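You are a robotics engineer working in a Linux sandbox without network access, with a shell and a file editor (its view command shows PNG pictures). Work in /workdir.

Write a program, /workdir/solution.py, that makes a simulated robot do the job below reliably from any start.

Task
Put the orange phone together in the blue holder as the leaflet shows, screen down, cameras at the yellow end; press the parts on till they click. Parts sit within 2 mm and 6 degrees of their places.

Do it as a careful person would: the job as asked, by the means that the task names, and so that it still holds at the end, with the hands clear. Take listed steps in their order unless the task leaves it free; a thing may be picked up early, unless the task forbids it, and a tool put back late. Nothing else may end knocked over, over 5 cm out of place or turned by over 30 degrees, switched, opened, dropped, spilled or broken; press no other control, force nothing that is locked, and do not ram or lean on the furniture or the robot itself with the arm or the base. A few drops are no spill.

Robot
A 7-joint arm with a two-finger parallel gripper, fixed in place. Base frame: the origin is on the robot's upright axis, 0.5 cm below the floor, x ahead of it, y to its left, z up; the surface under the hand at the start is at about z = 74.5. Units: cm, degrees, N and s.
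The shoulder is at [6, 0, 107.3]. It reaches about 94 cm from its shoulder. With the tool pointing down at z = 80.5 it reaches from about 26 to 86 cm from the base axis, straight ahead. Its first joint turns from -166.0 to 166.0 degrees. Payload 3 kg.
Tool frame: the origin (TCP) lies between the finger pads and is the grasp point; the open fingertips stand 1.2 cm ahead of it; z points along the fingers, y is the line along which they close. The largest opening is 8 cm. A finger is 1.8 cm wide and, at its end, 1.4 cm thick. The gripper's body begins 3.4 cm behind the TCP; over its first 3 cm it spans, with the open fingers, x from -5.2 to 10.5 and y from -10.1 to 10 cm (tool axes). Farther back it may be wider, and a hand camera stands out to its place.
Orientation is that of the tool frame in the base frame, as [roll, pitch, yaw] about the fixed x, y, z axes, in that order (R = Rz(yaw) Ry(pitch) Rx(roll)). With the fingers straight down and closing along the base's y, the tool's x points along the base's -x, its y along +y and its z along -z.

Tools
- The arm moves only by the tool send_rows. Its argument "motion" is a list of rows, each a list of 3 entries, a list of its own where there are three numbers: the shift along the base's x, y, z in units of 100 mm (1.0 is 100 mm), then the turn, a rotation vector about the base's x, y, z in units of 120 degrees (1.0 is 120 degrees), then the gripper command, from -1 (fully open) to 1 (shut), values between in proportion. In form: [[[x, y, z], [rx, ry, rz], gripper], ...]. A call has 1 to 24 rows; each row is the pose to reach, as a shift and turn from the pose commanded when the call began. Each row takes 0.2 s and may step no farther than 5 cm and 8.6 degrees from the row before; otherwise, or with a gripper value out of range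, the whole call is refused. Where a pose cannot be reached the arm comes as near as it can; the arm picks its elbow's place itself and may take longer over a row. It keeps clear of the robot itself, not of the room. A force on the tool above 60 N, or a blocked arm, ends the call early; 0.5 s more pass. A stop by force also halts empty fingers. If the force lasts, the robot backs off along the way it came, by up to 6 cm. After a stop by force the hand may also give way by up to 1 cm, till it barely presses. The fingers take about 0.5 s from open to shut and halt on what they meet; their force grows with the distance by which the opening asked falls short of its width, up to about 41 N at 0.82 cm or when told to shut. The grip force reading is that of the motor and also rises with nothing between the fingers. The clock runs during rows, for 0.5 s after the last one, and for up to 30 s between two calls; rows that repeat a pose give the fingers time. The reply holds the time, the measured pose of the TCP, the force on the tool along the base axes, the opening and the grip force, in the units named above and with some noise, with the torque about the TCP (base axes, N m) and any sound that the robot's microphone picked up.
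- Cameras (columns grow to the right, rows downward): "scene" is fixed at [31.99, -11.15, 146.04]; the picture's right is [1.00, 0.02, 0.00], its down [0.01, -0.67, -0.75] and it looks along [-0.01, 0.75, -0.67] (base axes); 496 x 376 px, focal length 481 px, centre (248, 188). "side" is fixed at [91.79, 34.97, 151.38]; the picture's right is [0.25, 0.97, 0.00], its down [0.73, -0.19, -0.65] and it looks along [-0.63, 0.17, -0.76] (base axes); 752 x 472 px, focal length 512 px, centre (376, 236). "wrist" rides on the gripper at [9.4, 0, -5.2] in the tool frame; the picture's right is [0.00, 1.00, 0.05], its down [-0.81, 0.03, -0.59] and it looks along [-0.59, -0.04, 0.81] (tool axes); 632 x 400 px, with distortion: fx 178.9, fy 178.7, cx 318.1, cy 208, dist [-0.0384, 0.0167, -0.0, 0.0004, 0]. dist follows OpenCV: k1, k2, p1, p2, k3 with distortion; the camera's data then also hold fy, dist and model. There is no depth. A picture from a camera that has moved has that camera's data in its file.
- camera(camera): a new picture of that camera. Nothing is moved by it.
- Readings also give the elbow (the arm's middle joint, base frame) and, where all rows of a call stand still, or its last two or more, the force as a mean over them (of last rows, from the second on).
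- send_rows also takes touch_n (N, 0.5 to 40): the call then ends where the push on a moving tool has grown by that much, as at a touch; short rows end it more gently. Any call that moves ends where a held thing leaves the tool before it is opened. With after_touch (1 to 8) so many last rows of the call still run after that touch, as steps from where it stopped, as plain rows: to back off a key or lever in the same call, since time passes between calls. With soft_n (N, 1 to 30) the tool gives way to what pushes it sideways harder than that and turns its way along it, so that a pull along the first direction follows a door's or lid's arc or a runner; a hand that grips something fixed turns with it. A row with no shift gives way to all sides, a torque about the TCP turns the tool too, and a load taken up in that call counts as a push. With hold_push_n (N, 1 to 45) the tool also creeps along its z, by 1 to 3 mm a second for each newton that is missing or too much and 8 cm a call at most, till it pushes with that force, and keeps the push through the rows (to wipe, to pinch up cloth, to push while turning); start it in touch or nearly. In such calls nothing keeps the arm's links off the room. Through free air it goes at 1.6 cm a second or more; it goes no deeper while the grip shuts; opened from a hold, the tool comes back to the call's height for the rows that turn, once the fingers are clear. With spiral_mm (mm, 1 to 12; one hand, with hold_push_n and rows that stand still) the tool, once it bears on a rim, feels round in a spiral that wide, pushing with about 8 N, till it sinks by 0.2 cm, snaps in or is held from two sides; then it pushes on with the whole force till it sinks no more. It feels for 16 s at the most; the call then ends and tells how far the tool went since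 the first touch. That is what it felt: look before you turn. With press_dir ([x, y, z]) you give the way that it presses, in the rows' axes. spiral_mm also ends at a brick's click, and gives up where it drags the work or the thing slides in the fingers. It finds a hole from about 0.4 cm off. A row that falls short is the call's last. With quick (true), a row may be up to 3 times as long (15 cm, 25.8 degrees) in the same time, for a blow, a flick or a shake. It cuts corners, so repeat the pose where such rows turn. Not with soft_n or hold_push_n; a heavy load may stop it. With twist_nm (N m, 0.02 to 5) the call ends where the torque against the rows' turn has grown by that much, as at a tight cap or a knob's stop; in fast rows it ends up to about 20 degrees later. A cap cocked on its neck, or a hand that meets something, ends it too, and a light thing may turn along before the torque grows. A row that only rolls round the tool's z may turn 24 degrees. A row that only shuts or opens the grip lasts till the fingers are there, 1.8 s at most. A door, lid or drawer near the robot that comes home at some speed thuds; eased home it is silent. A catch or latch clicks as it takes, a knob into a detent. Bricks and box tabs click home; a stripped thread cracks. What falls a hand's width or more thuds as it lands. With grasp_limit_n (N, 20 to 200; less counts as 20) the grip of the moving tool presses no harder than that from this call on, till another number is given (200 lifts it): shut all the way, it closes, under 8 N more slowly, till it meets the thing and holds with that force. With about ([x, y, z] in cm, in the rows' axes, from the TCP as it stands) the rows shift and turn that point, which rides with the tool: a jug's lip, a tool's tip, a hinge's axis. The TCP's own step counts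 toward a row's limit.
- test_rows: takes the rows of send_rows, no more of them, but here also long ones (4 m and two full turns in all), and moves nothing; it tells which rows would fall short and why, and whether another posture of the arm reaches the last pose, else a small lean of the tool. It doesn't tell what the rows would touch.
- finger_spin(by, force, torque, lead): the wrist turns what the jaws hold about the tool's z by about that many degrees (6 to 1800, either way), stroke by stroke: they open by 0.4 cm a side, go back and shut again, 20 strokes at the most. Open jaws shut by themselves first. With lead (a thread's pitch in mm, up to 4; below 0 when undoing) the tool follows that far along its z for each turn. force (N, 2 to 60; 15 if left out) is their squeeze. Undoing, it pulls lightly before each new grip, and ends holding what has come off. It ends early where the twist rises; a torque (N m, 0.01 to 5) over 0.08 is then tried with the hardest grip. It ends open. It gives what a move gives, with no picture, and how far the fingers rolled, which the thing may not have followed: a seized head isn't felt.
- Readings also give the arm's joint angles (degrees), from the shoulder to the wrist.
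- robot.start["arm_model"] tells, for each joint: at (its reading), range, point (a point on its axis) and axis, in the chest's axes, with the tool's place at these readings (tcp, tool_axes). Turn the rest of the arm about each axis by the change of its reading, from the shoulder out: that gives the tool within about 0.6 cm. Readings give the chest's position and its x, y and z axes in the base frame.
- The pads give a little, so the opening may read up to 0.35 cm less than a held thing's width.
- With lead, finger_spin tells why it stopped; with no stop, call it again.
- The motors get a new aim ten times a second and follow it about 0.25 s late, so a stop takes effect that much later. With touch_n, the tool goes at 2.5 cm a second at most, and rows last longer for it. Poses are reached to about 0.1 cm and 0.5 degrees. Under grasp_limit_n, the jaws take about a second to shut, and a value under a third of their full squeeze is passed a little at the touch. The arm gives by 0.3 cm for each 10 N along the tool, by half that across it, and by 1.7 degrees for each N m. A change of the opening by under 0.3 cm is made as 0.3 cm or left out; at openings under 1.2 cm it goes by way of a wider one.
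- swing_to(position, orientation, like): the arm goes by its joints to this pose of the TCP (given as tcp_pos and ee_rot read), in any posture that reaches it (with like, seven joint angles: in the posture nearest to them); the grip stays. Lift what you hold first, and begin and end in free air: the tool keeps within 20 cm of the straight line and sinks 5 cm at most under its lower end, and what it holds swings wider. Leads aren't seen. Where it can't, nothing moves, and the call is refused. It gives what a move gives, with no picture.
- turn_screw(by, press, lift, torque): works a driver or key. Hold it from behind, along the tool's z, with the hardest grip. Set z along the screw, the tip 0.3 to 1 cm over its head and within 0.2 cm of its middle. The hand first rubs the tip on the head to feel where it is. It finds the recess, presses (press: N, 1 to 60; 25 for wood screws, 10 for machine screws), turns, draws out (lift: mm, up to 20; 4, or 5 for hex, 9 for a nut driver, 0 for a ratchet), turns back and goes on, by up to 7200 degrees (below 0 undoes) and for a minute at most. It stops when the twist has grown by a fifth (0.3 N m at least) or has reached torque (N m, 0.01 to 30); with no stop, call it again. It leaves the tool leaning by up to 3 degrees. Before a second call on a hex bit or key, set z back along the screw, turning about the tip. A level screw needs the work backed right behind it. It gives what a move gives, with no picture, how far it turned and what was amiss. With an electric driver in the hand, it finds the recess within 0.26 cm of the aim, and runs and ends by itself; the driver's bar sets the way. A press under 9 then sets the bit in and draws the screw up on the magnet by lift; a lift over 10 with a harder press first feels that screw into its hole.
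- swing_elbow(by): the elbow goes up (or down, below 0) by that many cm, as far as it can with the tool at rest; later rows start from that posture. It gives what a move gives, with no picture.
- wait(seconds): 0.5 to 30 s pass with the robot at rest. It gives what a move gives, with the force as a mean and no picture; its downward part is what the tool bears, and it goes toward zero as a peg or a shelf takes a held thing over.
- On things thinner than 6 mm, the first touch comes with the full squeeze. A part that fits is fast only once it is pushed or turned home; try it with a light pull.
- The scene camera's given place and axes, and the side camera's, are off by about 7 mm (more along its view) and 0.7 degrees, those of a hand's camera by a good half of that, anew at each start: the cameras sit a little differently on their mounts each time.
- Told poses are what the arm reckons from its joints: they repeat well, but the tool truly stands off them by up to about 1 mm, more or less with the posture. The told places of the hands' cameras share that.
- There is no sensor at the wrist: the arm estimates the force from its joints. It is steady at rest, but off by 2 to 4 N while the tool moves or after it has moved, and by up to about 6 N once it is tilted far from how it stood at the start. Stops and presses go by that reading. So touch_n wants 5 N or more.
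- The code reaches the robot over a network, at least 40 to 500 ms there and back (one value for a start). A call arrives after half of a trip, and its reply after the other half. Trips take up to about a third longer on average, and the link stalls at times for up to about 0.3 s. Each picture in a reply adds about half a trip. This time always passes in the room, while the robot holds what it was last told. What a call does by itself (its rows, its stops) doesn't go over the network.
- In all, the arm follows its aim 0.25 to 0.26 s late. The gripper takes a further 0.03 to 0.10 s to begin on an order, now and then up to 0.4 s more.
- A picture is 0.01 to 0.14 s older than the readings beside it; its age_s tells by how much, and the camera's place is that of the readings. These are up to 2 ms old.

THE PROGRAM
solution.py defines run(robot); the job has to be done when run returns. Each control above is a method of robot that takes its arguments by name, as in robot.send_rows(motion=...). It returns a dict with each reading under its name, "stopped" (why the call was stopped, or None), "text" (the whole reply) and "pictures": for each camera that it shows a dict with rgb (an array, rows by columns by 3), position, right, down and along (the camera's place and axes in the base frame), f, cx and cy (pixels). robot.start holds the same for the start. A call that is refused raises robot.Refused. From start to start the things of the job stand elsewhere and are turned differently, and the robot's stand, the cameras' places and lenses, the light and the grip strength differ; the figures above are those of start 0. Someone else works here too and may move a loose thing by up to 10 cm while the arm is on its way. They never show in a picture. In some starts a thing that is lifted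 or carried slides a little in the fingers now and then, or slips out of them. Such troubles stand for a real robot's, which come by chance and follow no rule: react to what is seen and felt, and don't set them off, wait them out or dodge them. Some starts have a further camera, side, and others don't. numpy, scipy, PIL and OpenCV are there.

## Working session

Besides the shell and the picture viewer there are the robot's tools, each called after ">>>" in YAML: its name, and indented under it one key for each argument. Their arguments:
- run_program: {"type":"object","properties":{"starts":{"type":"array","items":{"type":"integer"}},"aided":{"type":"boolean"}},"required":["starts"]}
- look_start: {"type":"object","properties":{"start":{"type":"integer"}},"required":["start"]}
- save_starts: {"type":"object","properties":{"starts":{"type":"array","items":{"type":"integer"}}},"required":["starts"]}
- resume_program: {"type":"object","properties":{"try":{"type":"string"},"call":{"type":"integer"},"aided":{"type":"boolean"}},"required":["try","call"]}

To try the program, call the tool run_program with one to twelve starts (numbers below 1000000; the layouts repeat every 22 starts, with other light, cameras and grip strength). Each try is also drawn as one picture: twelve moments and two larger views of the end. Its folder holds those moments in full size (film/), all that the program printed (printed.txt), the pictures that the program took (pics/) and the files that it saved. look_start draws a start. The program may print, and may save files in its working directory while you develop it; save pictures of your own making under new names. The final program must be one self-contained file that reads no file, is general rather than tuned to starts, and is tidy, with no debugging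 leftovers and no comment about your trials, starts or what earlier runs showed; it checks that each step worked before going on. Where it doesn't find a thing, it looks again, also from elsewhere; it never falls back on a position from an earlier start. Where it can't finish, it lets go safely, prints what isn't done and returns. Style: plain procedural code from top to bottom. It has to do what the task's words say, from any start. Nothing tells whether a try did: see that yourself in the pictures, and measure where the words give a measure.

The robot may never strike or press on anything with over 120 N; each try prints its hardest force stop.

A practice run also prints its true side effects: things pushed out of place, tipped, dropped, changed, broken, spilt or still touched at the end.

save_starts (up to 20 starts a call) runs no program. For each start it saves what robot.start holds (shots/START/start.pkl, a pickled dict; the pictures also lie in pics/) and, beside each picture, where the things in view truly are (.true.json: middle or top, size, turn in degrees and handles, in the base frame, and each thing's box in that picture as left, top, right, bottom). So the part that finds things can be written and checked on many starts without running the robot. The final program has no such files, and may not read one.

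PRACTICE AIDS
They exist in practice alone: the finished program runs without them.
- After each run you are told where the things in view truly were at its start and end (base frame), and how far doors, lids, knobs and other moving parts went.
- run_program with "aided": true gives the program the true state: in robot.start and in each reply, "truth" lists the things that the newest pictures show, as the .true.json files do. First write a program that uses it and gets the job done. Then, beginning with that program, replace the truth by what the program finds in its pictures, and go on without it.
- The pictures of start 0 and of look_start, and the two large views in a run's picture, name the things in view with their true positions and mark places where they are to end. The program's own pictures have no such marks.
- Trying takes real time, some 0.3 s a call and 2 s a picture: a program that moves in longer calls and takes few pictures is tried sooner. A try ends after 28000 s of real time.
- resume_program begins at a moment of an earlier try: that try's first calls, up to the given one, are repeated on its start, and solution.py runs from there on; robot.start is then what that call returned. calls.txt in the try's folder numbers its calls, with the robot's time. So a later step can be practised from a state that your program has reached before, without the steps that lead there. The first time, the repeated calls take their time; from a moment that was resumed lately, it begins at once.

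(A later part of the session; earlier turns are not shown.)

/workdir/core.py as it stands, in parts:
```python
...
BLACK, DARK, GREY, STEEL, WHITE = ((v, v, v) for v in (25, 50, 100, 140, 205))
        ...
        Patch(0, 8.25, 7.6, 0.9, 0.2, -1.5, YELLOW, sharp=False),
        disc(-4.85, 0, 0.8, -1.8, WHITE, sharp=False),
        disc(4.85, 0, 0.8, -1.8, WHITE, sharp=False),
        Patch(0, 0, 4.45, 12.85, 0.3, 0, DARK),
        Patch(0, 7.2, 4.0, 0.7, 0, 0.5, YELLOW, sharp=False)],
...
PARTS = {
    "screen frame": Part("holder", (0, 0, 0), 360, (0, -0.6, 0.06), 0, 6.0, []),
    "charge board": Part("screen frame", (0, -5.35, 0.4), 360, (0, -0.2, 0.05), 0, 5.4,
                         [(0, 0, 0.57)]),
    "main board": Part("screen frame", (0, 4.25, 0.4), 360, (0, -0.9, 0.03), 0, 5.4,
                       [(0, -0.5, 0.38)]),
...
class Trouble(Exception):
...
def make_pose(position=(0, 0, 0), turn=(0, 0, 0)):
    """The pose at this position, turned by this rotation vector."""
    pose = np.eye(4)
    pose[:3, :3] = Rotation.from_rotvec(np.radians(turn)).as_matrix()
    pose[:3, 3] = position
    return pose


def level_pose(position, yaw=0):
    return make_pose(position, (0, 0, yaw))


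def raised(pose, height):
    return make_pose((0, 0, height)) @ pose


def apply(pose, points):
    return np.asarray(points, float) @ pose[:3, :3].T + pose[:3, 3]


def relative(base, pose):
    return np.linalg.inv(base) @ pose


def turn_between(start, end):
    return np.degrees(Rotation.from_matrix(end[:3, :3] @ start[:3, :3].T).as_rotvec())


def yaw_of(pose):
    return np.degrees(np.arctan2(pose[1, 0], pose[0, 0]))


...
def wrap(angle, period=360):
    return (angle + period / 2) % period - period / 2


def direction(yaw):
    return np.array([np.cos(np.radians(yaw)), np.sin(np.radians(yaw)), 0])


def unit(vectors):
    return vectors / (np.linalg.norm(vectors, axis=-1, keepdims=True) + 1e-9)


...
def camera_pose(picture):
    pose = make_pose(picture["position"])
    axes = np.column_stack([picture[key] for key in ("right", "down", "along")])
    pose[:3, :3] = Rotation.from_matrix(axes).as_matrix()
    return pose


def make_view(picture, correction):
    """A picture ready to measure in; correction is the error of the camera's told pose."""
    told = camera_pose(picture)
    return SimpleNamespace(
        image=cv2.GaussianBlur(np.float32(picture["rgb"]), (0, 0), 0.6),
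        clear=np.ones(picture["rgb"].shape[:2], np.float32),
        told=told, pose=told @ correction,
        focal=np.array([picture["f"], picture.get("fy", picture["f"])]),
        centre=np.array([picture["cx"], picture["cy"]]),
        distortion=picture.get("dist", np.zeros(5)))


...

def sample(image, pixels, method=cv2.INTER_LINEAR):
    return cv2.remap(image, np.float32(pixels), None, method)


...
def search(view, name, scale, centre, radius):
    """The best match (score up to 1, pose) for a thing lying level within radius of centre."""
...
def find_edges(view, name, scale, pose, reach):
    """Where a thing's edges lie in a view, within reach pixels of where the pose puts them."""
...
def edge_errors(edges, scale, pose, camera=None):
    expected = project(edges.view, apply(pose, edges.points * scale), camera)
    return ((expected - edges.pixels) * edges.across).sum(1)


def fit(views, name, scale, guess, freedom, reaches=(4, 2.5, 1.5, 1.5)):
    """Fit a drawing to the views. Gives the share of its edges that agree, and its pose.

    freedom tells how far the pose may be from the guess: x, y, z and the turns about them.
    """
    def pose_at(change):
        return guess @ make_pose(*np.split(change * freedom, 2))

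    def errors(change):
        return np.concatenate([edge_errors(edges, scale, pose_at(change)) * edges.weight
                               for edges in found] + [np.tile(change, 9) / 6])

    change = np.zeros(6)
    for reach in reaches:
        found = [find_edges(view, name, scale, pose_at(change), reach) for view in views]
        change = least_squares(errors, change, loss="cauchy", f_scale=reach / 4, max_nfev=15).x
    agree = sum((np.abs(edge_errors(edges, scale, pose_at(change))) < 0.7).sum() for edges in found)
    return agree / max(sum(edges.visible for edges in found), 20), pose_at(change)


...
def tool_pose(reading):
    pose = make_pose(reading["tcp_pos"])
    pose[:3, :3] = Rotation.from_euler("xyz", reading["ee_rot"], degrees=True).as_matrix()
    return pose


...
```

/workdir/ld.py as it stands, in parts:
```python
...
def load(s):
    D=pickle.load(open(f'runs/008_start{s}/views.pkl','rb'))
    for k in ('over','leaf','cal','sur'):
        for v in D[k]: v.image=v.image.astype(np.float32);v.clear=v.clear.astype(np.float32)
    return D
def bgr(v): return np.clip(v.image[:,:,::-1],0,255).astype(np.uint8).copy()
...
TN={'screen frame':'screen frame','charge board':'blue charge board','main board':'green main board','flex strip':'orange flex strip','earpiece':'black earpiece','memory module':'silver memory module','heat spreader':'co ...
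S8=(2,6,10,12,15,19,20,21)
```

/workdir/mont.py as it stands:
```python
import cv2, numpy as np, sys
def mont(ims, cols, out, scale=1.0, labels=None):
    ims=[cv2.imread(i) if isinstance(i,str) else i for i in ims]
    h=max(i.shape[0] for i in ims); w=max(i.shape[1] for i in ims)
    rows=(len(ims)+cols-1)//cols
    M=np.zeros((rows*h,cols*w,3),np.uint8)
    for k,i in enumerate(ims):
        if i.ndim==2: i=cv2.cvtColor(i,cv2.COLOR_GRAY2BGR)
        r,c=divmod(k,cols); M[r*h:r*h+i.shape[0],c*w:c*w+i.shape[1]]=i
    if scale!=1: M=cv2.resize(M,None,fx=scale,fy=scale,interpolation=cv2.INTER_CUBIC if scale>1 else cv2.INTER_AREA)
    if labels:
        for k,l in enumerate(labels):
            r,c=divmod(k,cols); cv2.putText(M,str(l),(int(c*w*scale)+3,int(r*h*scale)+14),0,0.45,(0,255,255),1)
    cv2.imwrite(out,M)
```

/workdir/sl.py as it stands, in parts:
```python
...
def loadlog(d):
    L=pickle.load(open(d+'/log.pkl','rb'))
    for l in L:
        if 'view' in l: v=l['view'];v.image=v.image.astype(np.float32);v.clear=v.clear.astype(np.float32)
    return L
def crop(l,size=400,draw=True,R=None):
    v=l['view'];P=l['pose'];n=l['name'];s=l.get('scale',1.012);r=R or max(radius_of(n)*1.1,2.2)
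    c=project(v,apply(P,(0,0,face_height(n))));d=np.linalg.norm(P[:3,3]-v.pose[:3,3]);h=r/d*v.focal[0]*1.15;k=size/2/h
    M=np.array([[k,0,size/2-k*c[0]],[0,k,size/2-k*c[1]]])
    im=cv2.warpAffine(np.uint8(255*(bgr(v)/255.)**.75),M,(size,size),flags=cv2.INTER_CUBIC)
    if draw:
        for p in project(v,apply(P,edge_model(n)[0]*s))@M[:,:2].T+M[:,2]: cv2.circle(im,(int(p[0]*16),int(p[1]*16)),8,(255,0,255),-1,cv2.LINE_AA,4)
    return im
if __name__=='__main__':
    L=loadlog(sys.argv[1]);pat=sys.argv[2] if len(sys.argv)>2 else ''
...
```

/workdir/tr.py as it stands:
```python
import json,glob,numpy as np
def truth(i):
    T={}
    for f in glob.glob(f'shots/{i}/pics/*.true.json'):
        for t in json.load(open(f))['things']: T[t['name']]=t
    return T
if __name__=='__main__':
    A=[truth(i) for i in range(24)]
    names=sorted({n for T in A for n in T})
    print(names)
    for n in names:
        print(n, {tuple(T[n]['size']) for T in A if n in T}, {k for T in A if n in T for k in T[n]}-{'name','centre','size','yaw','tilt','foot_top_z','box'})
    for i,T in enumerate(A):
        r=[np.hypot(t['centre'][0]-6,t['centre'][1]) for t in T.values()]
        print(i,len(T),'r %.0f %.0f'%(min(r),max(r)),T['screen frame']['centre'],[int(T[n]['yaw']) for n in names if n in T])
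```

>>> resume_program:
  try: "010_start23"
  call: 389
  aided: true

```text
start 23: the program crashed; ended at 825 s after 261 calls; force stops 1, the hardest at 60 N; side effects: none; picture: runs/011_start23/film.png
truly, at the start (base frame, cm): screen frame middle [64.8, 5.9, 75.2], turned -82.0 degrees; orange flex strip middle [51.4, 39.6, 75.1], turned 99.0 degrees; green main board middle [47.6, 32.5, 75.0], turned -108.0 degrees; blue charge board middle [57.1, 34.7, 75.1], turned 101.0 degrees; black earpiece middle [44.8, 43.7, 75.0], turned 99.0 degrees; silver memory module middle [43.9, 48.9, 75.0], turned 99.0 degrees; copper heat spreader middle [43.1, 53.9, 74.9], turned -81.0 degrees; large black camera middle [54.8, 56.2, 75.1], turned 111.0 degrees; small gold camera middle [49.7, 49.9, 75.1], turned 99.0 degrees; round vibration motor middle [48.8, 55.1, 75.0], turned 99.0 degrees; white loudspeaker middle [56.4, 45.6, 75.0], turned 99.0 degrees; yellow-edged battery middle [62.0, -6.1, 75.1], turned 98.0 degrees; charging coil middle [71.3, -5.4, 75.0], turned -71.0 degrees; orange back shell middle [67.3, -15.5, 75.2], turned -79.0 degrees; lens cover middle [55.5, 51.4, 75.0], turned 116.0 degrees; round fingerprint reader middle [50.7, 44.7, 75.0], turned -75.0 degrees
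truly, at the end (base frame, cm): screen frame middle [65.3, 21.8, 75.8], turned -89.0 degrees; orange flex strip middle [64.2, 21.8, 76.2], turned 91.0 degrees; green main board middle [69.6, 21.9, 76.0], turned -89.0 degrees; blue charge board middle [59.9, 21.7, 76.1], turned -89.0 degrees; black earpiece middle [70.9, 20.2, 76.3], turned 91.0 degrees; silver memory module middle [69.2, 20.4, 76.3], turned 91.0 degrees; copper heat spreader middle [69.1, 23.0, 76.2], turned -89.0 degrees; large black camera middle [70.8, 23.6, 76.4], turned -179.0 degrees; small gold camera middle [49.7, 49.9, 75.1], turned 101.0 degrees; round vibration motor middle [59.6, 23.2, 76.3], turned 149.0 degrees; white loudspeaker middle [59.7, 20.1, 76.3], turned 91.0 degrees; yellow-edged battery middle [63.6, 12.2, 73.8], turned -25.0 degrees; charging coil middle [71.3, -5.4, 75.0], turned -71.0 degrees; orange back shell middle [67.3, -15.5, 75.2], turned -79.0 degrees; lens cover middle [55.5, 51.4, 75.0], turned 116.0 degrees; round fingerprint reader middle [50.7, 44.7, 75.0], turned -75.0 degrees
] [40,6|-1.7,-3.1] [41,5|-1.7,-3.1]
  seated 0.14 [-0.234  1.488  0.441] [ 0.   0.  -1.1] abs [71.131 22.157 76.286] -89.97
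large camera fit 0.62 off [ 0.3  0.5 -0.1] open 1.19 / 1.32 43.1
  in hand 0.54 [-1.06  1.86  0.03] [-0.7  4.3 -0.7] 1.19 
  touch True [0.9 0.7 0.9] [0.2, -0.6, 1.9] stopped in row 12: T
  push  [4,2|-0.1,-0.6] [6,2|0.0,-0.9] [7,3|-0.1,-1.3] [11,2|-0.3,-1.5] [12,4|-0.6,-1.6] [15,4|-0.7,-1.6] [16,7|-0.7,-1.9] [20,6|-0.8,-1.8] [21,7|-0.8,-1.9] [23,8|-0.9,-1.9] [26,8|-0.9,-2.0]
  rel [-0.1, -0.5, 2.1] 
  seated 0.60 [-1.747  1.199  0.227] [-0.   0.2  1. ] abs [70.809 23.681 76.07 ] -87.91
  ptouch large camera True [0.7 0.1 1.6] stopped in row 10: T
  push  [5,1|0.0,-0.6] [6,1|-0.1,-0.8] [9,2|-0.2,-0.9] [10,3|-0.3,-1.1] [12,2|-0.3,-1.0] [15,3|-0.5,-1.1] [16,5|-0.7,-1.3] [19,4|-0.9,-1.2] [17,9|-1.4,-1.0]heard: snap
  seated 0.69 [-1.694  1.189  0.147] [ 0.1 -0.   1.2] abs [70.799 23.627 75.988] -87.66
loudspeaker fit 0.91 off [ 0.1 -0.3 -0.3] open 1.3 / 1.42 43.2
  in hand 0.74 [-0.2   0.04  0.02] [ 0.1  0.7 -0.1] 1.3 
  touch True [-0.2  0.5  0.6] [-0.6, -0.4, 2.7] stopped in row 13: T
  push  [5,-1|-0.2,0.2] [8,-0|-0.3,-0.3] [10,-0|-0.4,-0.3]heard: snap
  rel [-0.9, -1.1, 1.4] heard: snap
  seated 0.86 [ 1.54  -0.328  0.245] [-0.  -0.1  0.1] abs [59.619 20.135 76.088] -88.77
vibration motor fit 1.00 off [-0.1 -0.  -0.1] open 1.06 / 1.21 43.1
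  in hand 0.65 [-1.08  0.22  0.04] [-0.2  4.4 -0. ] 1.06 
  touch True [0.6 0.2 0.6] [-0.6, 0.1, 2.5] stopped in row 13: T
  push  [5,-0|-0.2,-0.6] [7,2|-0.2,-1.4] [8,3|-0.9,-1.0]heard: snap
  rel [-1.1, -0.5, 3.0] 
  seated 0.90 [-1.505 -0.283  0.23 ] [-0.  -0.1 -0.9] abs [59.604 23.217 76.072] -89.79
battery fit 0.75 off [-0.2 -0.1 -0.3] open 5.14 / 5.26 42.7
  in hand 0.80 [-1.04 -0.49  0.01] [-3.3 -1.6 -0.4] 5.14 
Traceback (most recent call last):
  File "solution.py", line 698, in run
    if not place(job,n,pick(job,n),25): press(job,n)
           ~~~~~^^^^^^^^^^^^^^^^^^^^^^
  File "solution.py", line 674, in place
    travel(job,raised(G,1.2));v=take_view(job);keep('p '+name,v,name=name,pose=job.pose@held)
    ~~~~~~^^^^^^^^^^^^^^^^^^^
  File "solution.py", line 578, in travel
    raise Trouble("the arm was stopped on its way")
<run_path>.Trouble: the arm was stopped on its way
```

```bash
cd /workdir; python sl.py runs/011_start23 '^[qr]|m bat' 
```

```text
(no output)
```

View /workdir/v/a.png

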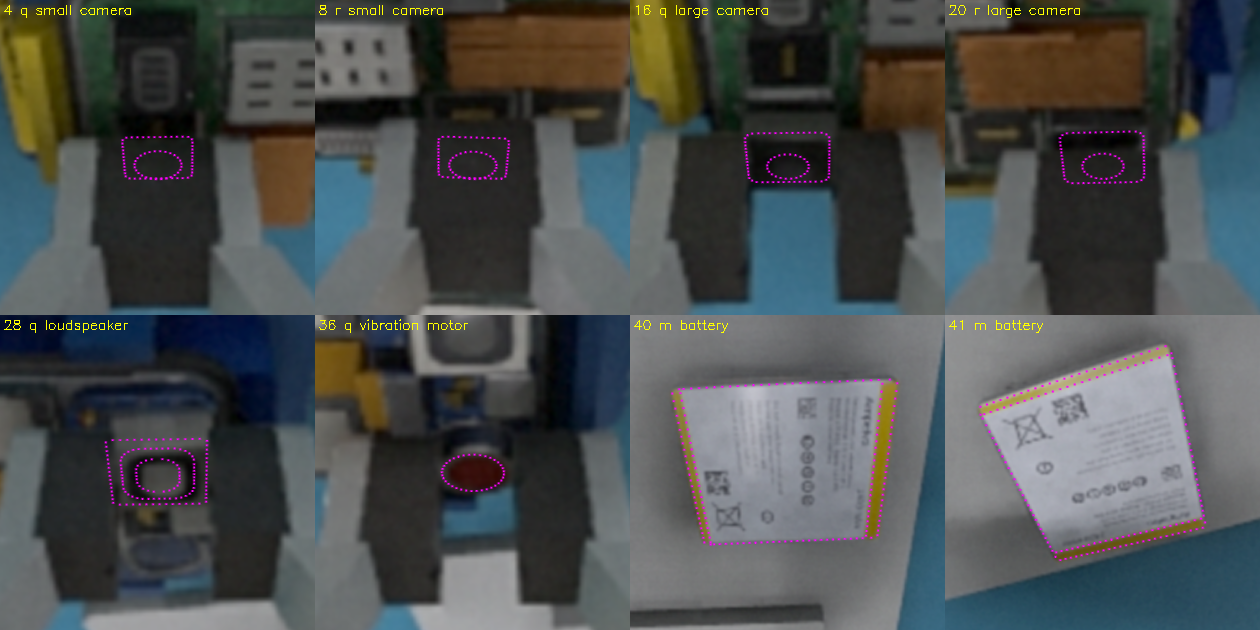

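```bash
cd /workdir && head -5 runs/011_start23/printed.txt | cut -c1-300; tail -4 runs/011_start23/calls.txt; python - <<'E'
from sl import *
L=loadlog('runs/011_start23')
I=[0,1,2,12,13,14,26,34,42]
mont([crop(L[i],400,R=1.6 if i!=42 else None) for i in I],3,'v/a.png',1,[f"{i} {L[i]['tag']}" for i in I])
for i in I: print(L[i]['tag'],L[i]['pose'][:3,3].round(3))
E
```

```text
small camera fit 0.76 off [ 0.4 -0.3  1. ] open 0.84 / 1.11 43.4
  in hand 0.00 [0. 0. 0.] [-0.  0. -0.] 0.0 stopped in row 2: the held thing left the tool; the commanded pose is now the measured one
  touch True [0.1 0.5 0. ] [-0.6, -0.1, 1.9] stopped in row 13: T
  push  [5,-2|-0.2,0.0] [6,2|-0.2,-0.1] [8,3|-0.4,-0.1] [10,3|-0.5,-0.2] [11,5|-0.5,-0.3] [14,4|-1.1,-0.6] [14,4|-1.2,-0.6] [19,4|-1.3,-0.6] [18,6|-1.5,-0.7] [20,9|-1.5,-0.8] [21,8|-1.6,-0.8] [23,11|-1.6,-0.8] [28,9|-1.5,-0.8]
  rel [0.3, -0.6, 1.1] 
647 819.2 s send_rows
648 819.4 s camera
649 820.5 s send_rows
650 824.6 s send_rows
m small camera [49.677 49.876 74.866]
m small camera [49.677 49.876 74.866]
h small camera [49.694 49.836 76.276]
m large camera [54.817 56.221 74.725]
m large camera [54.817 56.221 74.725]
h large camera [54.913 56.074 78.729]
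h loudspeaker [56.298 45.669 78.833]
h vibration motor [48.845 55.226 78.779]
h battery [62.117 -6.182 78.8  ]
```

View /workdir/v/a.png

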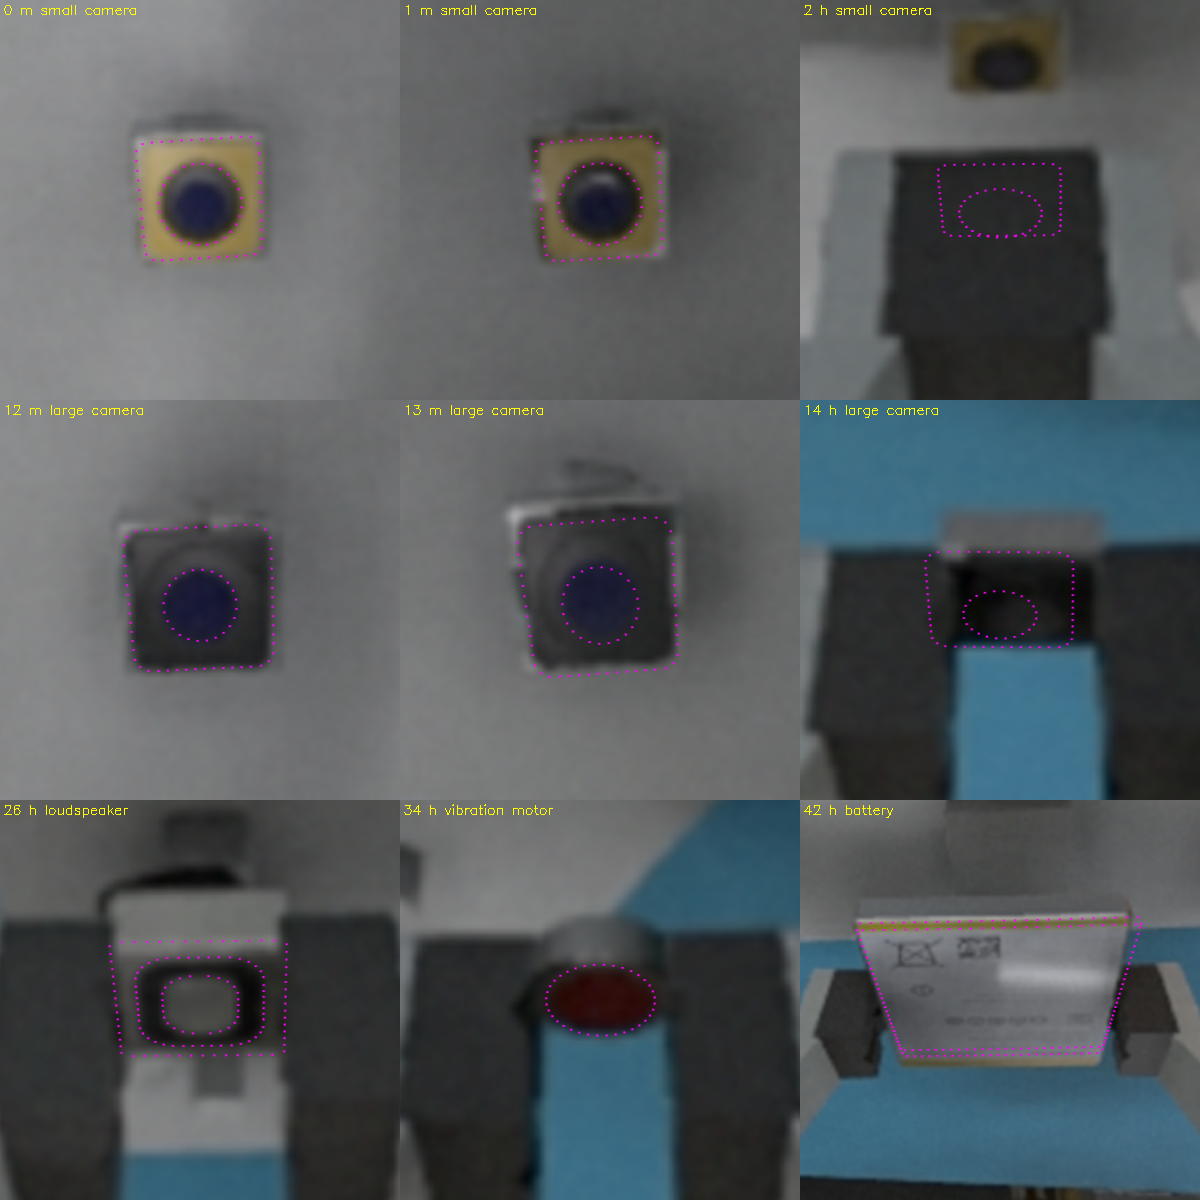

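```bash
cd /workdir && cat > t4.py <<'E'
from ld import *
for a,b in((0,22),(1,23)): print(truth(a)['screen frame']['centre'],truth(b)['screen frame']['centre'],truth(a)['lens cover']['centre'],truth(b)['lens cover']['centre'])
out={}
for i in range(22):
    st=pickle.load(open(f'shots/{i}/start.pkl','rb'));T=truth(i);z=T['screen frame']['foot_top_z'][0]+.63
    sc,P=max((search(make_view(p,np.eye(4)),'holder',1,np.array([45,35,z]),45) for p in st['pictures'].values()),key=lambda a:a[0])
    out[i]=P
    far={n:round(np.hypot(T[t]['centre'][0]-6,T[t]['centre'][1]),1) for n,t in TN.items() if t in T}
    print(i,'%.2f r=%.1f z=%.1f'%(sc,np.hypot(P[0,3]-6,P[1,3]),z),{n:(float(r),int(wrap(T[TN[n]]['yaw']+90-np.degrees(np.arctan2(T[TN[n]]['centre'][1],T[TN[n]]['centre'][0]-6)),180))) for n,r in far.items() if r>78.5},'min',min(far.values()))
pickle.dump(out,open('HP.pkl','wb'))
E
python t4.py
```

```text
[27.0, 75.8, 76.6] [27.0, 75.8, 76.6] [49.6, 37.8, 76.3] [49.6, 37.8, 76.3]
[64.8, 5.9, 75.2] [64.8, 5.9, 75.2] [55.5, 51.4, 75.0] [55.5, 51.4, 75.0]
0 0.67 r=72.7 z=76.8 {'screen frame': (78.7, -7), 'battery': (83.2, -14), 'back shell': (79.5, -4)} min 56.3
1 0.56 r=62.4 z=75.4 {} min 52.8
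2 0.84 r=70.3 z=76.6 {'heat spreader': (79.3, -66), 'vibration motor': (81.7, -59), 'fingerprint reader': (84.8, -71), 'lens cover': (79.6, -64)} min 58.5
3 0.61 r=72.5 z=75.5 {'memory module': (79.3, 15), 'heat spreader': (81.2, 1), 'battery': (82.7, -42), 'back shell': (85.4, -34)} min 67.0
4 0.59 r=61.7 z=76.2 {} min 48.8
5 0.65 r=60.6 z=75.3 {} min 44.3
6 0.58 r=80.2 z=76.7 {'battery': (83.2, -31), 'back shell': (81.6, -41)} min 61.9
7 0.67 r=68.0 z=76.9 {} min 51.1
8 0.62 r=67.4 z=76.8 {'back shell': (82.7, -78)} min 57.4
9 0.58 r=75.6 z=75.8 {'back shell': (82.5, -29)} min 63.3
10 0.61 r=70.3 z=75.7 {'memory module': (80.1, 36), 'heat spreader': (83.8, 28), 'vibration motor': (79.0, 39), 'battery': (81.7, -74), 'back shell': (85.6, -55)} min 61.9
11 0.65 r=62.3 z=75.9 {'main board': (82.2, -58)} min 58.5
12 0.62 r=71.7 z=75.6 {'main board': (79.1, -29), 'battery': (84.0, 3), 'back shell': (79.9, -4)} min 56.9
13 0.84 r=72.8 z=75.9 {'battery': (80.3, -12)} min 60.1
14 0.59 r=67.5 z=75.6 {} min 58.6
15 0.67 r=78.3 z=75.4 {'battery': (81.6, -32), 'back shell': (82.0, -27)} min 58.5
16 0.58 r=68.2 z=75.8 {} min 56.7
17 0.65 r=62.9 z=75.2 {} min 45.7
18 0.62 r=67.2 z=76.1 {} min 54.7
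19 0.56 r=64.9 z=76.2 {} min 45.8
20 0.59 r=69.1 z=76.2 {'battery': (79.2, -34), 'back shell': (81.0, -60)} min 52.1
21 0.67 r=69.9 z=76.6 {'back shell': (81.1, -49)} min 56.7
```

```bash
cd /workdir && cat >> src/4_vision.py <<'E'


def fit_camera(views, name, scale, guess, correction, reaches):
    """Fit the camera's correction and the kit's scale to views of a level thing of known height.

    Gives the share of edges that agree, the scale, the thing's pose and the correction.
    """
    def solution(change):
        shift, turn, (x, y, yaw), (growth,) = np.split(change, (3, 6, 9))
        return (scale + 0.05 * growth, guess @ level_pose((x, y, 0), 5 * yaw),
                correction @ make_pose(0.4 * shift, 0.3 * turn))

    def errors(change):
        size, pose, fix = solution(change)
        return np.concatenate([edge_errors(edges, size, pose, edges.view.told @ fix) * edges.weight
                               for edges in found] + [np.tile(change, 9) / 3])

    change = np.zeros(10)
    for reach in reaches:
        size, pose, fix = solution(change)
        for view in views:
            view.pose = view.told @ fix
        found = [find_edges(view, name, size, pose, reach) for view in views]
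        change = least_squares(errors, change, loss="cauchy", f_scale=reach / 4, max_nfev=20).x
    return agreeing_share(found, size, pose), *solution(change)
E
python - <<'E'
s=open('/workdir/src/4_vision.py').read()
s=s.replace('''    agree = sum((np.abs(edge_errors(edges, scale, pose_at(change))) < 0.7).sum() for edges in found)
    return agree / max(sum(edges.visible for edges in found), 20), pose_at(change)
''','''    return agreeing_share(found, scale, pose_at(change)), pose_at(change)
''').replace('''def fit(views''','''def agreeing_share(found, scale, pose):
    agree = sum((np.abs(edge_errors(edges, scale, pose)) < 0.7).sum() for edges in found)
    return agree / max(sum(edges.visible for edges in found), 20)


def fit(views''')
open('/workdir/src/4_vision.py','w').write(s)
E
cat src/[1-5]*.py > core.py
cat > t5.py <<'E'
from ld import *
FL=[14.4,13.8,14.4,12.7,12.8,13.2,13.8,14.5,12.7,14.5,13.7,14.6,13.4,13.9,12.9,14.0,12.8,13.7,14.1,12.6,14.6,14.1]
out={};ims=[]
for s in S8:
    D=load(s);V=D['cal']+D['leaf'][1:2];print(s,'true %.3f'%(FL[s]/13.6),'f',V[0].focal[0])
    R=[]
    for s0 in (.94,1,1.06):
        r=fit_camera(V,'holder',s0,D['P'],np.eye(4),(10,8,6,4,2.5,1.5,1.5));R.append(r);q,sc,P,C=r
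        print('   %.2f %.3f'%(q,sc),P[:3,3].round(2),'%.2f'%yaw_of(P),C[:3,3].round(2),turn_between(np.eye(4),C).round(2))
    out[s]=max(R,key=lambda r:r[0])
pickle.dump(out,open('cal8.pkl','wb'))
E
time python t5.py
```

```text
2 true 1.059 f 148.7
   0.64 1.082 [70.05 28.78 76.71] -76.06 [-0.46  0.84 -0.24] [0.14 0.01 0.53]
   0.64 1.082 [70.05 28.78 76.71] -76.23 [-0.47  0.84 -0.23] [ 0.14 -0.04  0.69]
   0.65 1.085 [70.11 28.78 76.71] -76.46 [-0.47  0.83 -0.16] [ 0.11 -0.15  0.99]
6 true 1.015 f 216.9
   0.70 1.026 [43.28 70.77 76.66] -39.62 [-0.    0.17  0.42] [0.01 0.14 0.1 ]
   0.71 1.026 [43.28 70.77 76.66] -39.63 [-0.    0.17  0.42] [0.01 0.12 0.11]
   0.68 1.010 [43.2  70.67 76.66] -39.26 [-0.09  0.28  0.5 ] [ 0.41  0.55 -0.22]
10 true 1.007 f 179.8
   0.66 1.035 [53.45 51.38 75.72] -54.05 [-0.27  0.04  0.49] [ 0.08 -0.07  0.22]
   0.67 1.035 [53.45 51.37 75.72] -54.05 [-0.27  0.04  0.49] [ 0.1  -0.08  0.22]
   0.66 1.036 [53.45 51.38 75.72] -54.04 [-0.27  0.03  0.48] [ 0.07 -0.07  0.21]
12 true 0.985 f 150.9
   0.72 0.996 [30.8  67.35 75.63] -33.84 [ 0.17  0.66 -1.21] [1.86 0.07 0.14]
   0.71 0.997 [30.96 67.6  75.63] -33.66 [ 0.2   0.24 -1.17] [0.31 0.05 0.1 ]
   0.71 1.010 [30.99 67.64 75.63] -33.71 [ 0.18  0.26 -1.31] [0.32 0.04 0.14]
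15 true 1.029 f 192.7
   0.72 1.045 [42.49 69.28 75.45] -46.01 [-0.14  0.43  0.32] [-0.15  0.12  0.37]
   0.72 1.046 [42.49 69.28 75.45] -46.02 [-0.14  0.43  0.32] [-0.15  0.11  0.37]
   0.72 1.046 [42.49 69.28 75.45] -46.03 [-0.13  0.43  0.32] [-0.15  0.11  0.38]
19 true 0.926 f 150.3
   0.70 0.954 [62.01 35.27 76.19] -75.47 [-0.05  0.25 -1.32] [0.05 0.19 0.11]
   0.74 0.936 [61.97 35.26 76.19] -75.36 [-0.07  0.15 -1.04] [-0.01  0.23  0.03]
   0.69 0.937 [62.92 35.51 76.19] -75.42 [-0.05  0.14 -1.04] [-0.07  0.14  0.06]
20 true 1.074 f 179.4
   0.67 1.091 [26.31 66.97 76.27] -36.63 [-0.43 -0.02  0.26] [-0.09 -0.27  0.26]
   0.67 1.091 [26.31 66.97 76.27] -36.62 [-0.43 -0.02  0.26] [-0.09 -0.26  0.25]
   0.67 1.091 [26.31 66.97 76.27] -36.63 [-0.43 -0.02  0.26] [-0.09 -0.27  0.26]
21 true 1.037 f 204.0
   0.69 1.044 [57.64 47.99 76.63] -56.34 [-0.17  0.21  0.47] [-0.23  0.06  0.21]
   0.69 1.044 [57.64 47.99 76.63] -56.34 [-0.17  0.21  0.47] [-0.23  0.06  0.21]
   0.69 1.045 [57.64 47.99 76.63] -56.34 [-0.17  0.2   0.47] [-0.24  0.06  0.22]
real	0m8.084s
user	0m14.285s
sys	0m0.196s
```

```bash
cd /workdir && cat > t6.py <<'E'
from sl import *
R=pickle.load(open('cal8.pkl','rb'));ims=[]
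for s in (2,12,19):
    D=load(s);q,sc,P,C=R[s]
    for v in D['cal'][:1]+D['cal'][2:3]+D['cal'][4:5]:
        v.pose=v.told@C
        ims.append(crop(dict(view=v,pose=P,name='holder',scale=sc),420,R=8))
mont(ims,3,'v/a.png')
for s in S8:
    st=pickle.load(open(f'shots/{s}/start.pkl','rb'));d=relative(tool_pose(st),camera_pose(st['pictures']['wrist']));print(s,d[:3,3].round(2),(d@R[s][3])[:3,3].round(2),d[:3,2].round(2),st['pictures']['wrist']['f'],st['pictures']['wrist']['dist'])
E
python t6.py
```

```text
2 [ 8.95 -0.26 -4.95] [ 8.4  -0.81 -5.52] [-0.58  0.03  0.81] 148.7 [-0.0444  0.0087  0.001  -0.0004  0.    ]
6 [ 8.85 -0.44 -5.14] [ 8.49 -0.46 -4.87] [-0.51 -0.05  0.86] 216.9 [-0.0891  0.038  -0.0005  0.0015  0.    ]
10 [ 9.27  0.14 -4.9 ] [ 8.99 -0.11 -4.49] [-0.51  0.04  0.86] 179.8 [-0.0618  0.0174  0.0012  0.0004  0.    ]
12 [ 9.01 -0.29 -4.68] [ 9.08 -0.02 -6.04] [-0.52 -0.05  0.85] 150.9 [-0.0366  0.0068 -0.0012  0.0008  0.    ]
15 [ 8.79 -0.49 -4.74] [ 8.25 -0.6  -4.73] [-0.57 -0.06  0.82] 192.7 [-0.0354  0.0203 -0.0009 -0.0005  0.    ]
19 [ 8.79 -0.08 -4.87] [ 9.27 -0.21 -5.8 ] [-0.58  0.06  0.81] 150.3 [-0.0401  0.0086 -0.0009  0.0003  0.    ]
20 [ 8.97  0.52 -5.15] [ 8.89  0.08 -4.91] [-0.52 -0.04  0.85] 179.4 [-0.0618  0.0177 -0.0019  0.0013  0.    ]
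21 [ 8.7  -0.16 -4.83] [ 8.28 -0.36 -4.56] [-0.57 -0.04  0.82] 204.0 [-0.0712  0.0291 -0.0009 -0.0001  0.    ]
```

View /workdir/v/a.png

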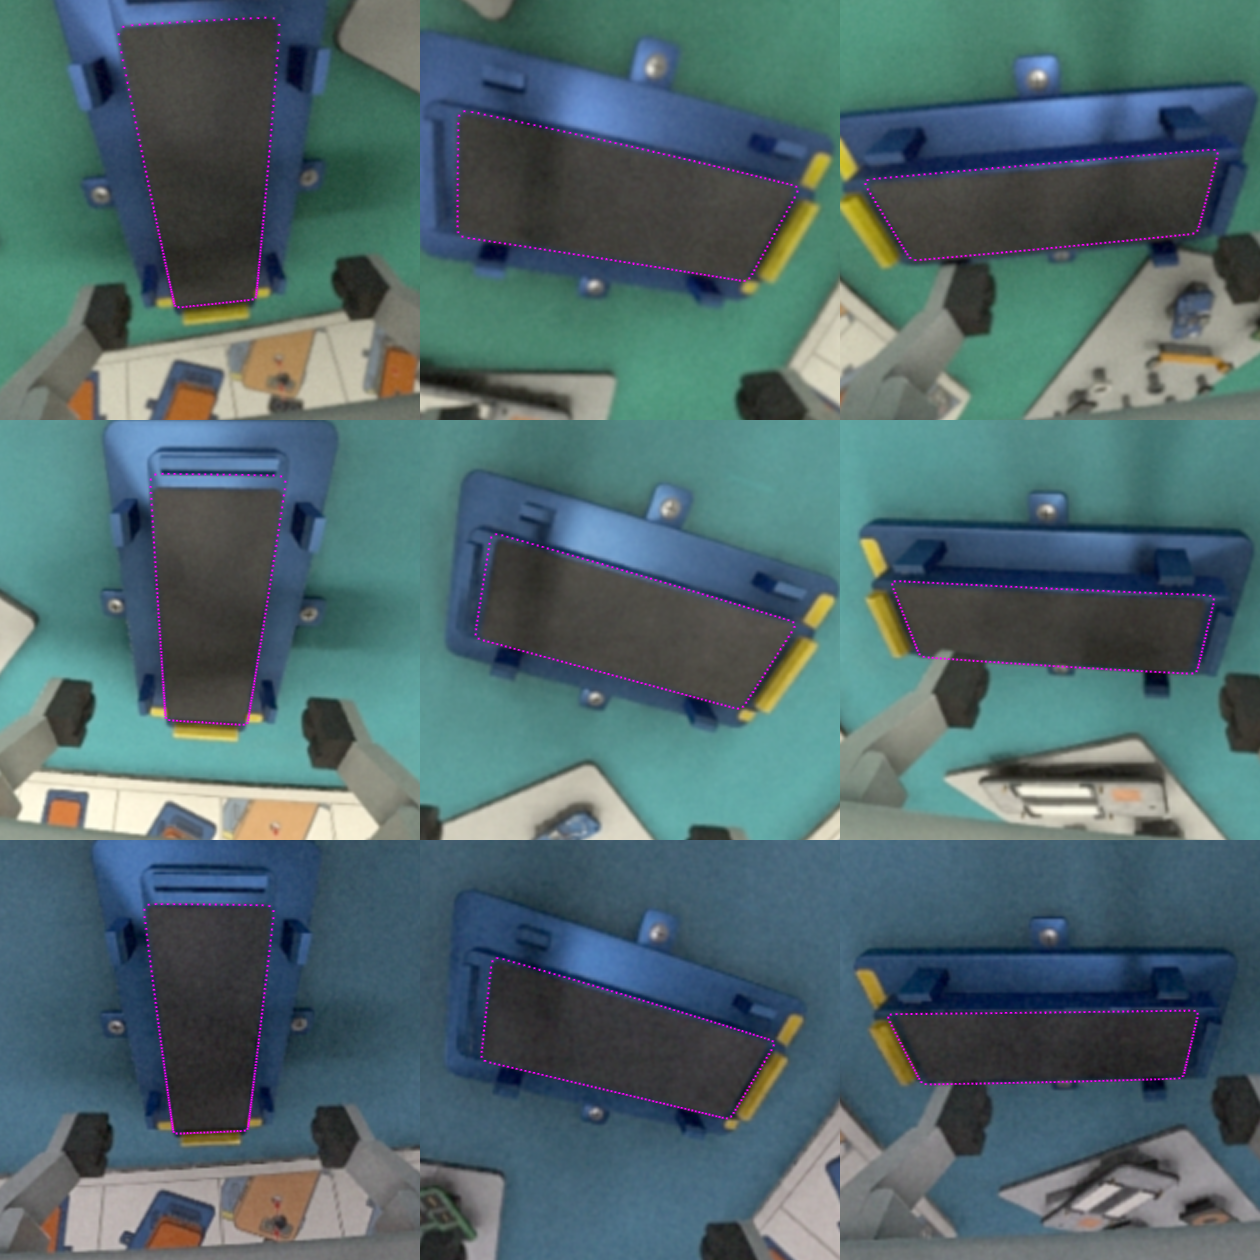

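```bash
cd /workdir && python - <<'E'
s=open('/workdir/src/4_vision.py').read()
s=s[:s.index('def fit_camera')]+'''def fit_camera(views, name, scale, guess, correction):
    """Fit the camera's correction and the kit's scale to views of a level thing of known height.

    Gives the share of edges that agree, the scale, the thing's pose and the correction.
    """
    def solution(change):
        shift, turn, (x, y, yaw), (growth,) = np.split(change, (3, 6, 9))
        return (scale + 0.05 * growth, guess @ level_pose((x, y, 0), 5 * yaw),
                make_pose(correction[:3, 3] + shift, 0.4 * turn))

    def errors(change):
        size, pose, fix = solution(change)
        return np.concatenate([edge_errors(edges, size, pose, edges.view.told @ fix) * edges.weight
                               for edges in found] + [np.tile(change, 9) / 3])

    found = []
    for view in views:
        _, pose = max((search(view, name, scale, guess[:3, 3] + (0, 0, height), 3)
                       for height in np.arange(-2, 2.1, 0.5)), key=first)
        if pose is not None:
            _, pose = fit([view], name, scale, pose, (0.5, 0.5, 0.5, 0.3, 0.3, 4))
            found.append(find_edges(view, name, scale, pose, 2))
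    change = np.zeros(10)
    for reach in (40, 4, 2.5, 1.5, 1.5):
        change = least_squares(errors, change, loss="cauchy", f_scale=reach / 4, max_nfev=20).x
        size, pose, fix = solution(change)
        for view in views:
            view.pose = view.told @ fix
        found = [find_edges(view, name, size, pose, min(reach, 4)) for view in views]
    return agreeing_share(found, size, pose), size, pose, fix


def stereo_points(view, other):
    """The base-frame places of the spots that can be recognised in both views."""
    spots, marks = zip(*(cv2.SIFT_create(contrastThreshold=0.02).detectAndCompute(
        np.uint8(v.image.mean(-1).clip(0, 255)), np.uint8(v.clear)) for v in (view, other)))
    if min(map(len, spots)) < 2:
        return np.zeros((0, 3))
    pairs = np.array([(a.queryIdx, a.trainIdx) for a, b in cv2.BFMatcher().knnMatch(*marks, k=2)
                      if a.distance < 0.7 * b.distance], int).reshape(-1, 2)
    a, b = (rays(v, cv2.KeyPoint_convert(found))[index]
            for v, found, index in zip((view, other), spots, pairs.T))
    base, across = other.pose[:3, 3] - view.pose[:3, 3], np.cross(a, b)
    depth = (np.cross(base, b) * across).sum(1) / ((across ** 2).sum(1) + 1e-9)
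    meet = (np.abs(unit(across) @ base) < 0.25) & (depth > 12) & (depth < 70)
    return (view.pose[:3, 3] + depth[:, None] * a)[meet]
'''
s=s.replace('''def sample(''','''def rays(view, pixels):
    """The base-frame directions in which these pixels look."""
    flat = cv2.undistortPoints(((pixels - view.centre) / view.focal)[:, None], np.eye(3),
                               view.distortion)[:, 0]
    return unit(np.column_stack([flat, np.ones(len(flat))]) @ view.pose[:3, :3].T)


def sample(''').replace('picture.get("dist", np.zeros(5))','np.array(picture.get("dist", np.zeros(5)), float)')
open('/workdir/src/4_vision.py','w').write(s)
s=open('/workdir/src/3_geom.py').read()
s+='''

def first(items):
    return items[0]
'''
open('/workdir/src/3_geom.py','w').write(s)
s=open('/workdir/src/1_head.py').read()
s=s.replace("4.45, 12.85","4.52, 12.95").replace("0.8, -1.8, WHITE, sharp=False","0.76, -1.78, WHITE")
open('/workdir/src/1_head.py','w').write(s)
E
cat src/[1-5]*.py > core.py
cat > t5.py <<'E'
from ld import *
FL=[14.4,13.8,14.4,12.7,12.8,13.2,13.8,14.5,12.7,14.5,13.7,14.6,13.4,13.9,12.9,14.0,12.8,13.7,14.1,12.6,14.6,14.1]
out={};ims=[]
for s in S8:
    D=load(s);V=D['cal']+D['leaf'][1:2]
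    for v in D['leaf']: v.distortion=np.array(v.distortion)
    X=np.concatenate([stereo_points(a,b) for a,b in zip(D['leaf'],D['leaf'][1:])])
    r=fit_camera(V,'holder',1,D['P'],np.eye(4));q,sc,P,C=r
    print(s,'true %.3f'%(FL[s]/13.6),'   %.2f %.3f'%(q,sc),P[:3,3].round(2),'%.2f'%yaw_of(P),C[:3,3].round(2),turn_between(np.eye(4),C).round(2))
    out[s]=r
    Y=apply(np.linalg.inv(raised(P,-2.2)),X);Y=Y[(Y[:,2]>3)&(Y[:,1]>8)]
    best=(0,)
    for yaw in range(-45,46):
        for tilt in range(50,81):
            n=(level_pose((0,0,0),yaw)@make_pose(turn=(tilt,0,0)))[:3,2];d=np.sort(Y@n);c=np.searchsorted(d,d+.8)-np.arange(len(d));i=c.argmax()
            if c[i]>best[0]: best=(c[i],yaw,tilt,d[i]+.4,n)
    c,yaw,tilt,d,n=best;I=Y[abs(Y@n-d)<.4]@direction(yaw)
    print('      leaflet',len(Y),c,yaw,tilt,'foot %.1f'%(d/n[1]),I.min().round(1),I.max().round(1))
pickle.dump(out,open('cal8.pkl','wb'))
E
time python t5.py
```

```text
2 true 1.059    0.71 1.043 [69.97 28.79 76.71] -76.26 [-0.45  0.71  0.1 ] [ 0.05 -0.07  0.66]
      leaflet 57 55 8 58 foot 13.0 -23.6 9.9
6 true 1.015    0.75 1.002 [43.2  70.68 76.66] -39.43 [-0.04  0.23  0.45] [ 0.24  0.34 -0.04]
      leaflet 429 416 -7 59 foot 9.2 -31.2 9.0
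10 true 1.007    0.73 0.993 [53.34 51.29 75.72] -54.56 [-0.26 -0.09  0.64] [-0.4  -0.2   0.68]
      leaflet 58 54 -2 60 foot 16.7 -26.4 10.2
12 true 0.985    0.80 0.965 [30.87 67.47 75.63] -33.76 [ 0.2   0.26 -1.11] [0.41 0.05 0.19]
      leaflet 59 53 2 59 foot 18.2 -27.2 11.9
15 true 1.029    0.76 1.019 [42.4  69.19 75.45] -46.05 [-0.19  0.47  0.33] [0.01 0.27 0.41]
      leaflet 129 120 -15 60 foot 10.4 -18.5 11.6
19 true 0.926    0.79 0.912 [61.86 35.23 76.19] -75.45 [-0.07  0.15 -1.05] [-0.05  0.19  0.1 ]
      leaflet 55 49 2 57 foot 13.1 -24.4 7.4
20 true 1.074    0.75 1.062 [26.21 66.84 76.27] -36.25 [-0.46  0.05  0.31] [ 0.17 -0.15 -0.04]
      leaflet 121 119 -20 59 foot 13.8 -17.9 15.8
21 true 1.037    0.73 1.021 [57.57 47.93 76.63] -56.37 [-0.19  0.21  0.48] [-0.22  0.12  0.26]
      leaflet 137 135 -5 60 foot 12.5 -13.6 22.7
real	0m29.180s
user	0m31.844s
sys	0m0.224s
```

```bash
cd /workdir && sed -i 's/4.52, 12.95/4.48, 12.8/; s/4.85, 0, 0.76/4.78, 0, 0.76/' src/1_head.py && cat src/[1-5]*.py > core.py && cat > t7.py <<'E'
from ld import *
import sys
from multiprocessing import Pool
R=pickle.load(open('cal8.pkl','rb'))
def white(views):
    px=np.concatenate([v.image[v.clear>0][::7] for v in views]);b=px.min(1)
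    w=np.median(px[b>np.percentile(b,92)],0);return w
def one(s):
    cv2.setNumThreads(1)
    D=load(s);q,sc,P,C=R[s];sc*=1.014;T=truth(s);w=white(D['leaf']);o=f'{s} white {w.round()} n={len(D["sur"])}\n'
    for v in D['sur']: v.pose=v.told@C;v.image*=170/w
    for n,tn in TN.items():
        res=[search(v,n,sc,p,9) for v,p in zip(D['sur'],D['surpos'])];res=[r for r in res if r[1] is not None]
        if tn not in T: o+=' [%s ?%.2f]'%(n[:6],max(r[0] for r in res));continue
        ok=[np.hypot(*(r[1][:2,3]-T[tn]['centre'][:2]))<1 and abs(wrap(yaw_of(r[1])-T[tn]['yaw'],PARTS[n].period))<15 for r in res]
        a=max([r[0] for r,k in zip(res,ok) if k],default=0);b=max([r[0] for r,k in zip(res,ok) if not k],default=0)
        o+=' %s %d/%d%s'%(n[:7].replace(' ','_'),a*100,b*100,'!!' if b>a-.05 else '')
    return o
if __name__=='__main__':
    for o in Pool(2).imap(one,S8): print(o)
E
export OMP_NUM_THREADS=1 OPENBLAS_NUM_THREADS=1; time python t7.py
```

```text
2 white [167. 164. 144.] n=9
 screen_ 79/30 charge_ 75/63 main_bo 67/36 flex_st 83/74 earpiec 85/65 memory_ 72/36 heat_sp 86/76 small_c 74/67 large_c 70/58 loudspe 86/60 vibrati 94/69 battery 80/48 chargin 85/47 back_sh 83/45 fingerp 84/78 lens_co 86/39
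6 white [225. 209. 198.] n=9
 screen_ 76/31 charge_ 77/62 main_bo 76/32 flex_st 82/68 earpiec 72/56 memory_ 69/35 heat_sp 91/76 small_c 92/50 large_c 81/54 loudspe 85/61 vibrati 95/63 battery 76/47 chargin 89/44 back_sh 72/39 fingerp 88/66 lens_co 79/38
10 white [162. 157. 156.] n=8
 screen_ 73/50 charge_ 73/63 main_bo 72/31 flex_st 86/71 earpiec 64/62!! memory_ 60/34 heat_sp 95/82 small_c 86/59 large_c 83/49 loudspe 85/63 vibrati 92/63 battery 77/48 chargin 89/47 back_sh 0/66!! fingerp 88/54 lens_co 79/42
12 white [210. 205. 184.] n=9
 screen_ 76/32 charge_ 74/61 main_bo 0/32!! flex_st 87/68 earpiec 77/57 memory_ 66/36 heat_sp 94/77 small_c 78/62 large_c 69/43 loudspe 86/53 vibrati 93/63 battery 78/51 chargin 88/45 back_sh 90/31 fingerp 88/68 lens_co 86/42
15 white [205. 214. 214.] n=10
 screen_ 38/28 charge_ 73/60 main_bo 74/33 flex_st 82/71 earpiec 74/47 memory_ 82/37 heat_sp 96/78 small_c 92/61 large_c 79/48 loudspe 88/59 vibrati 93/63 battery 82/48 chargin 90/46 back_sh 85/48 fingerp 89/69 lens_co 77/42
19 white [146. 141. 144.] n=9
 screen_ 78/36 charge_ 69/62 main_bo 73/30 flex_st 85/69 earpiec 69/60 memory_ 62/36 heat_sp 90/76 small_c 89/57 large_c 75/52 loudspe 88/64 vibrati 93/65 battery 74/48 chargin 76/45 back_sh 90/56 fingerp 89/63 lens_co 77/39
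20 white [162. 158. 150.] n=11
 screen_ 72/36 charge_ 74/62 main_bo 68/31 flex_st 80/67 earpiec 90/60 memory_ 78/35 heat_sp 91/77 small_c 89/60 large_c 72/46 loudspe 82/57 vibrati 93/64 battery 71/47 chargin 70/46 back_sh 83/53 fingerp 86/68 lens_co 81/45
21 white [165. 165. 174.] n=10
 screen_ 76/31 charge_ 0/63!! main_bo 69/31 flex_st 86/74 earpiec 86/54 memory_ 74/32 heat_sp 91/77 small_c 93/52 large_c 80/53 loudspe 83/62 vibrati 93/64 battery 54/50!! chargin 86/44 back_sh 0/55!! fingerp 86/67 lens_co 76/41
real	0m49.615s
user	1m30.862s
sys	0m5.946s
```

```bash
cd /workdir && sed -i 's/res=\[r for r in res if r\[1\] is not None\]/res=[r for r in res if r[1] is not None]/; s/res=\[search(v,n,sc,p,9) for v,p/res=[srch(v,n,sc,p,11) for v,p/' t7.py && python - <<'E'
s=open('t7.py').read()
s=s.replace("def one(s):","""def srch(v,n,sc,p,r):
    a,P=search(v,n,sc,p,r)
    if P is None: return a,P
    q,P=fit([v],n,sc,P,(.3,.3,.2,.5,.5,5))
    return (2*a+q)/3,P
def one(s):""")
open('t7.py','w').write(s)
E
export OMP_NUM_THREADS=1 OPENBLAS_NUM_THREADS=1; python t7.py; python -c "
from ld import *
D=load(21)
mont([bgr(v) for v in D['over']+D['sur']],3,'v/a.png',.66)
"
```

```text
2 white [167. 164. 144.] n=9
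 screen_ 85/28 charge_ 69/53 main_bo 69/33 flex_st 83/75 earpiec 90/59 memory_ 75/71!! heat_sp 86/73 small_c 74/51 large_c 75/52 loudspe 87/59 vibrati 86/59 battery 86/40 chargin 88/43 back_sh 84/60 fingerp 89/83 lens_co 84/39
6 white [225. 209. 198.] n=9
 screen_ 84/29 charge_ 78/53 main_bo 81/28 flex_st 79/56 earpiec 79/59 memory_ 76/67 heat_sp 85/70 small_c 89/48 large_c 86/53 loudspe 88/61 vibrati 94/92!! battery 84/44 chargin 91/39 back_sh 60/38 fingerp 92/63 lens_co 78/35
10 white [162. 157. 156.] n=8
 screen_ 82/28 charge_ 76/54 main_bo 79/27 flex_st 82/68 earpiec 74/62 memory_ 0/64!! heat_sp 97/82 small_c 83/48 large_c 86/53 loudspe 89/62 vibrati 90/60 battery 83/45 chargin 89/40 back_sh 0/65!! fingerp 92/64 lens_co 86/38
12 white [210. 205. 184.] n=9
 screen_ 83/40 charge_ 72/53 main_bo 71/38 flex_st 87/65 earpiec 85/54 memory_ 76/48 heat_sp 96/76 small_c 78/52 large_c 76/56 loudspe 87/60 vibrati 94/66 battery 81/51 chargin 92/41 back_sh 84/31 fingerp 92/74 lens_co 90/38
15 white [205. 214. 214.] n=10
 screen_ 31/33!! charge_ 79/52 main_bo 80/25 flex_st 80/62 earpiec 82/53 memory_ 85/63 heat_sp 96/67 small_c 91/49 large_c 86/49 loudspe 90/60 vibrati 94/68 battery 82/45 chargin 93/41 back_sh 83/44 fingerp 93/71 lens_co 83/37
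19 white [146. 141. 144.] n=9
 screen_ 85/32 charge_ 76/56 main_bo 78/34 flex_st 85/66 earpiec 77/60 memory_ 66/45 heat_sp 87/87!! small_c 79/46 large_c 79/56 loudspe 91/64 vibrati 95/68 battery 80/47 chargin 81/39 back_sh 90/57 fingerp 93/64 lens_co 85/37
20 white [162. 158. 150.] n=11
 screen_ 80/33 charge_ 81/52 main_bo 78/31 flex_st 76/57 earpiec 92/57 memory_ 83/43 heat_sp 92/78 small_c 84/47 large_c 80/54 loudspe 84/56 vibrati 82/65 battery 75/45 chargin 93/41 back_sh 78/46 fingerp 91/70 lens_co 86/47
21 white [165. 165. 174.] n=10
 screen_ 79/27 charge_ 0/53!! main_bo 74/32 flex_st 83/68 earpiec 90/54 memory_ 80/39 heat_sp 91/93!! small_c 89/75 large_c 87/48 loudspe 86/61 vibrati 95/61 battery 74/49 chargin 89/37 back_sh 0/48!! fingerp 91/70 lens_co 76/42
```

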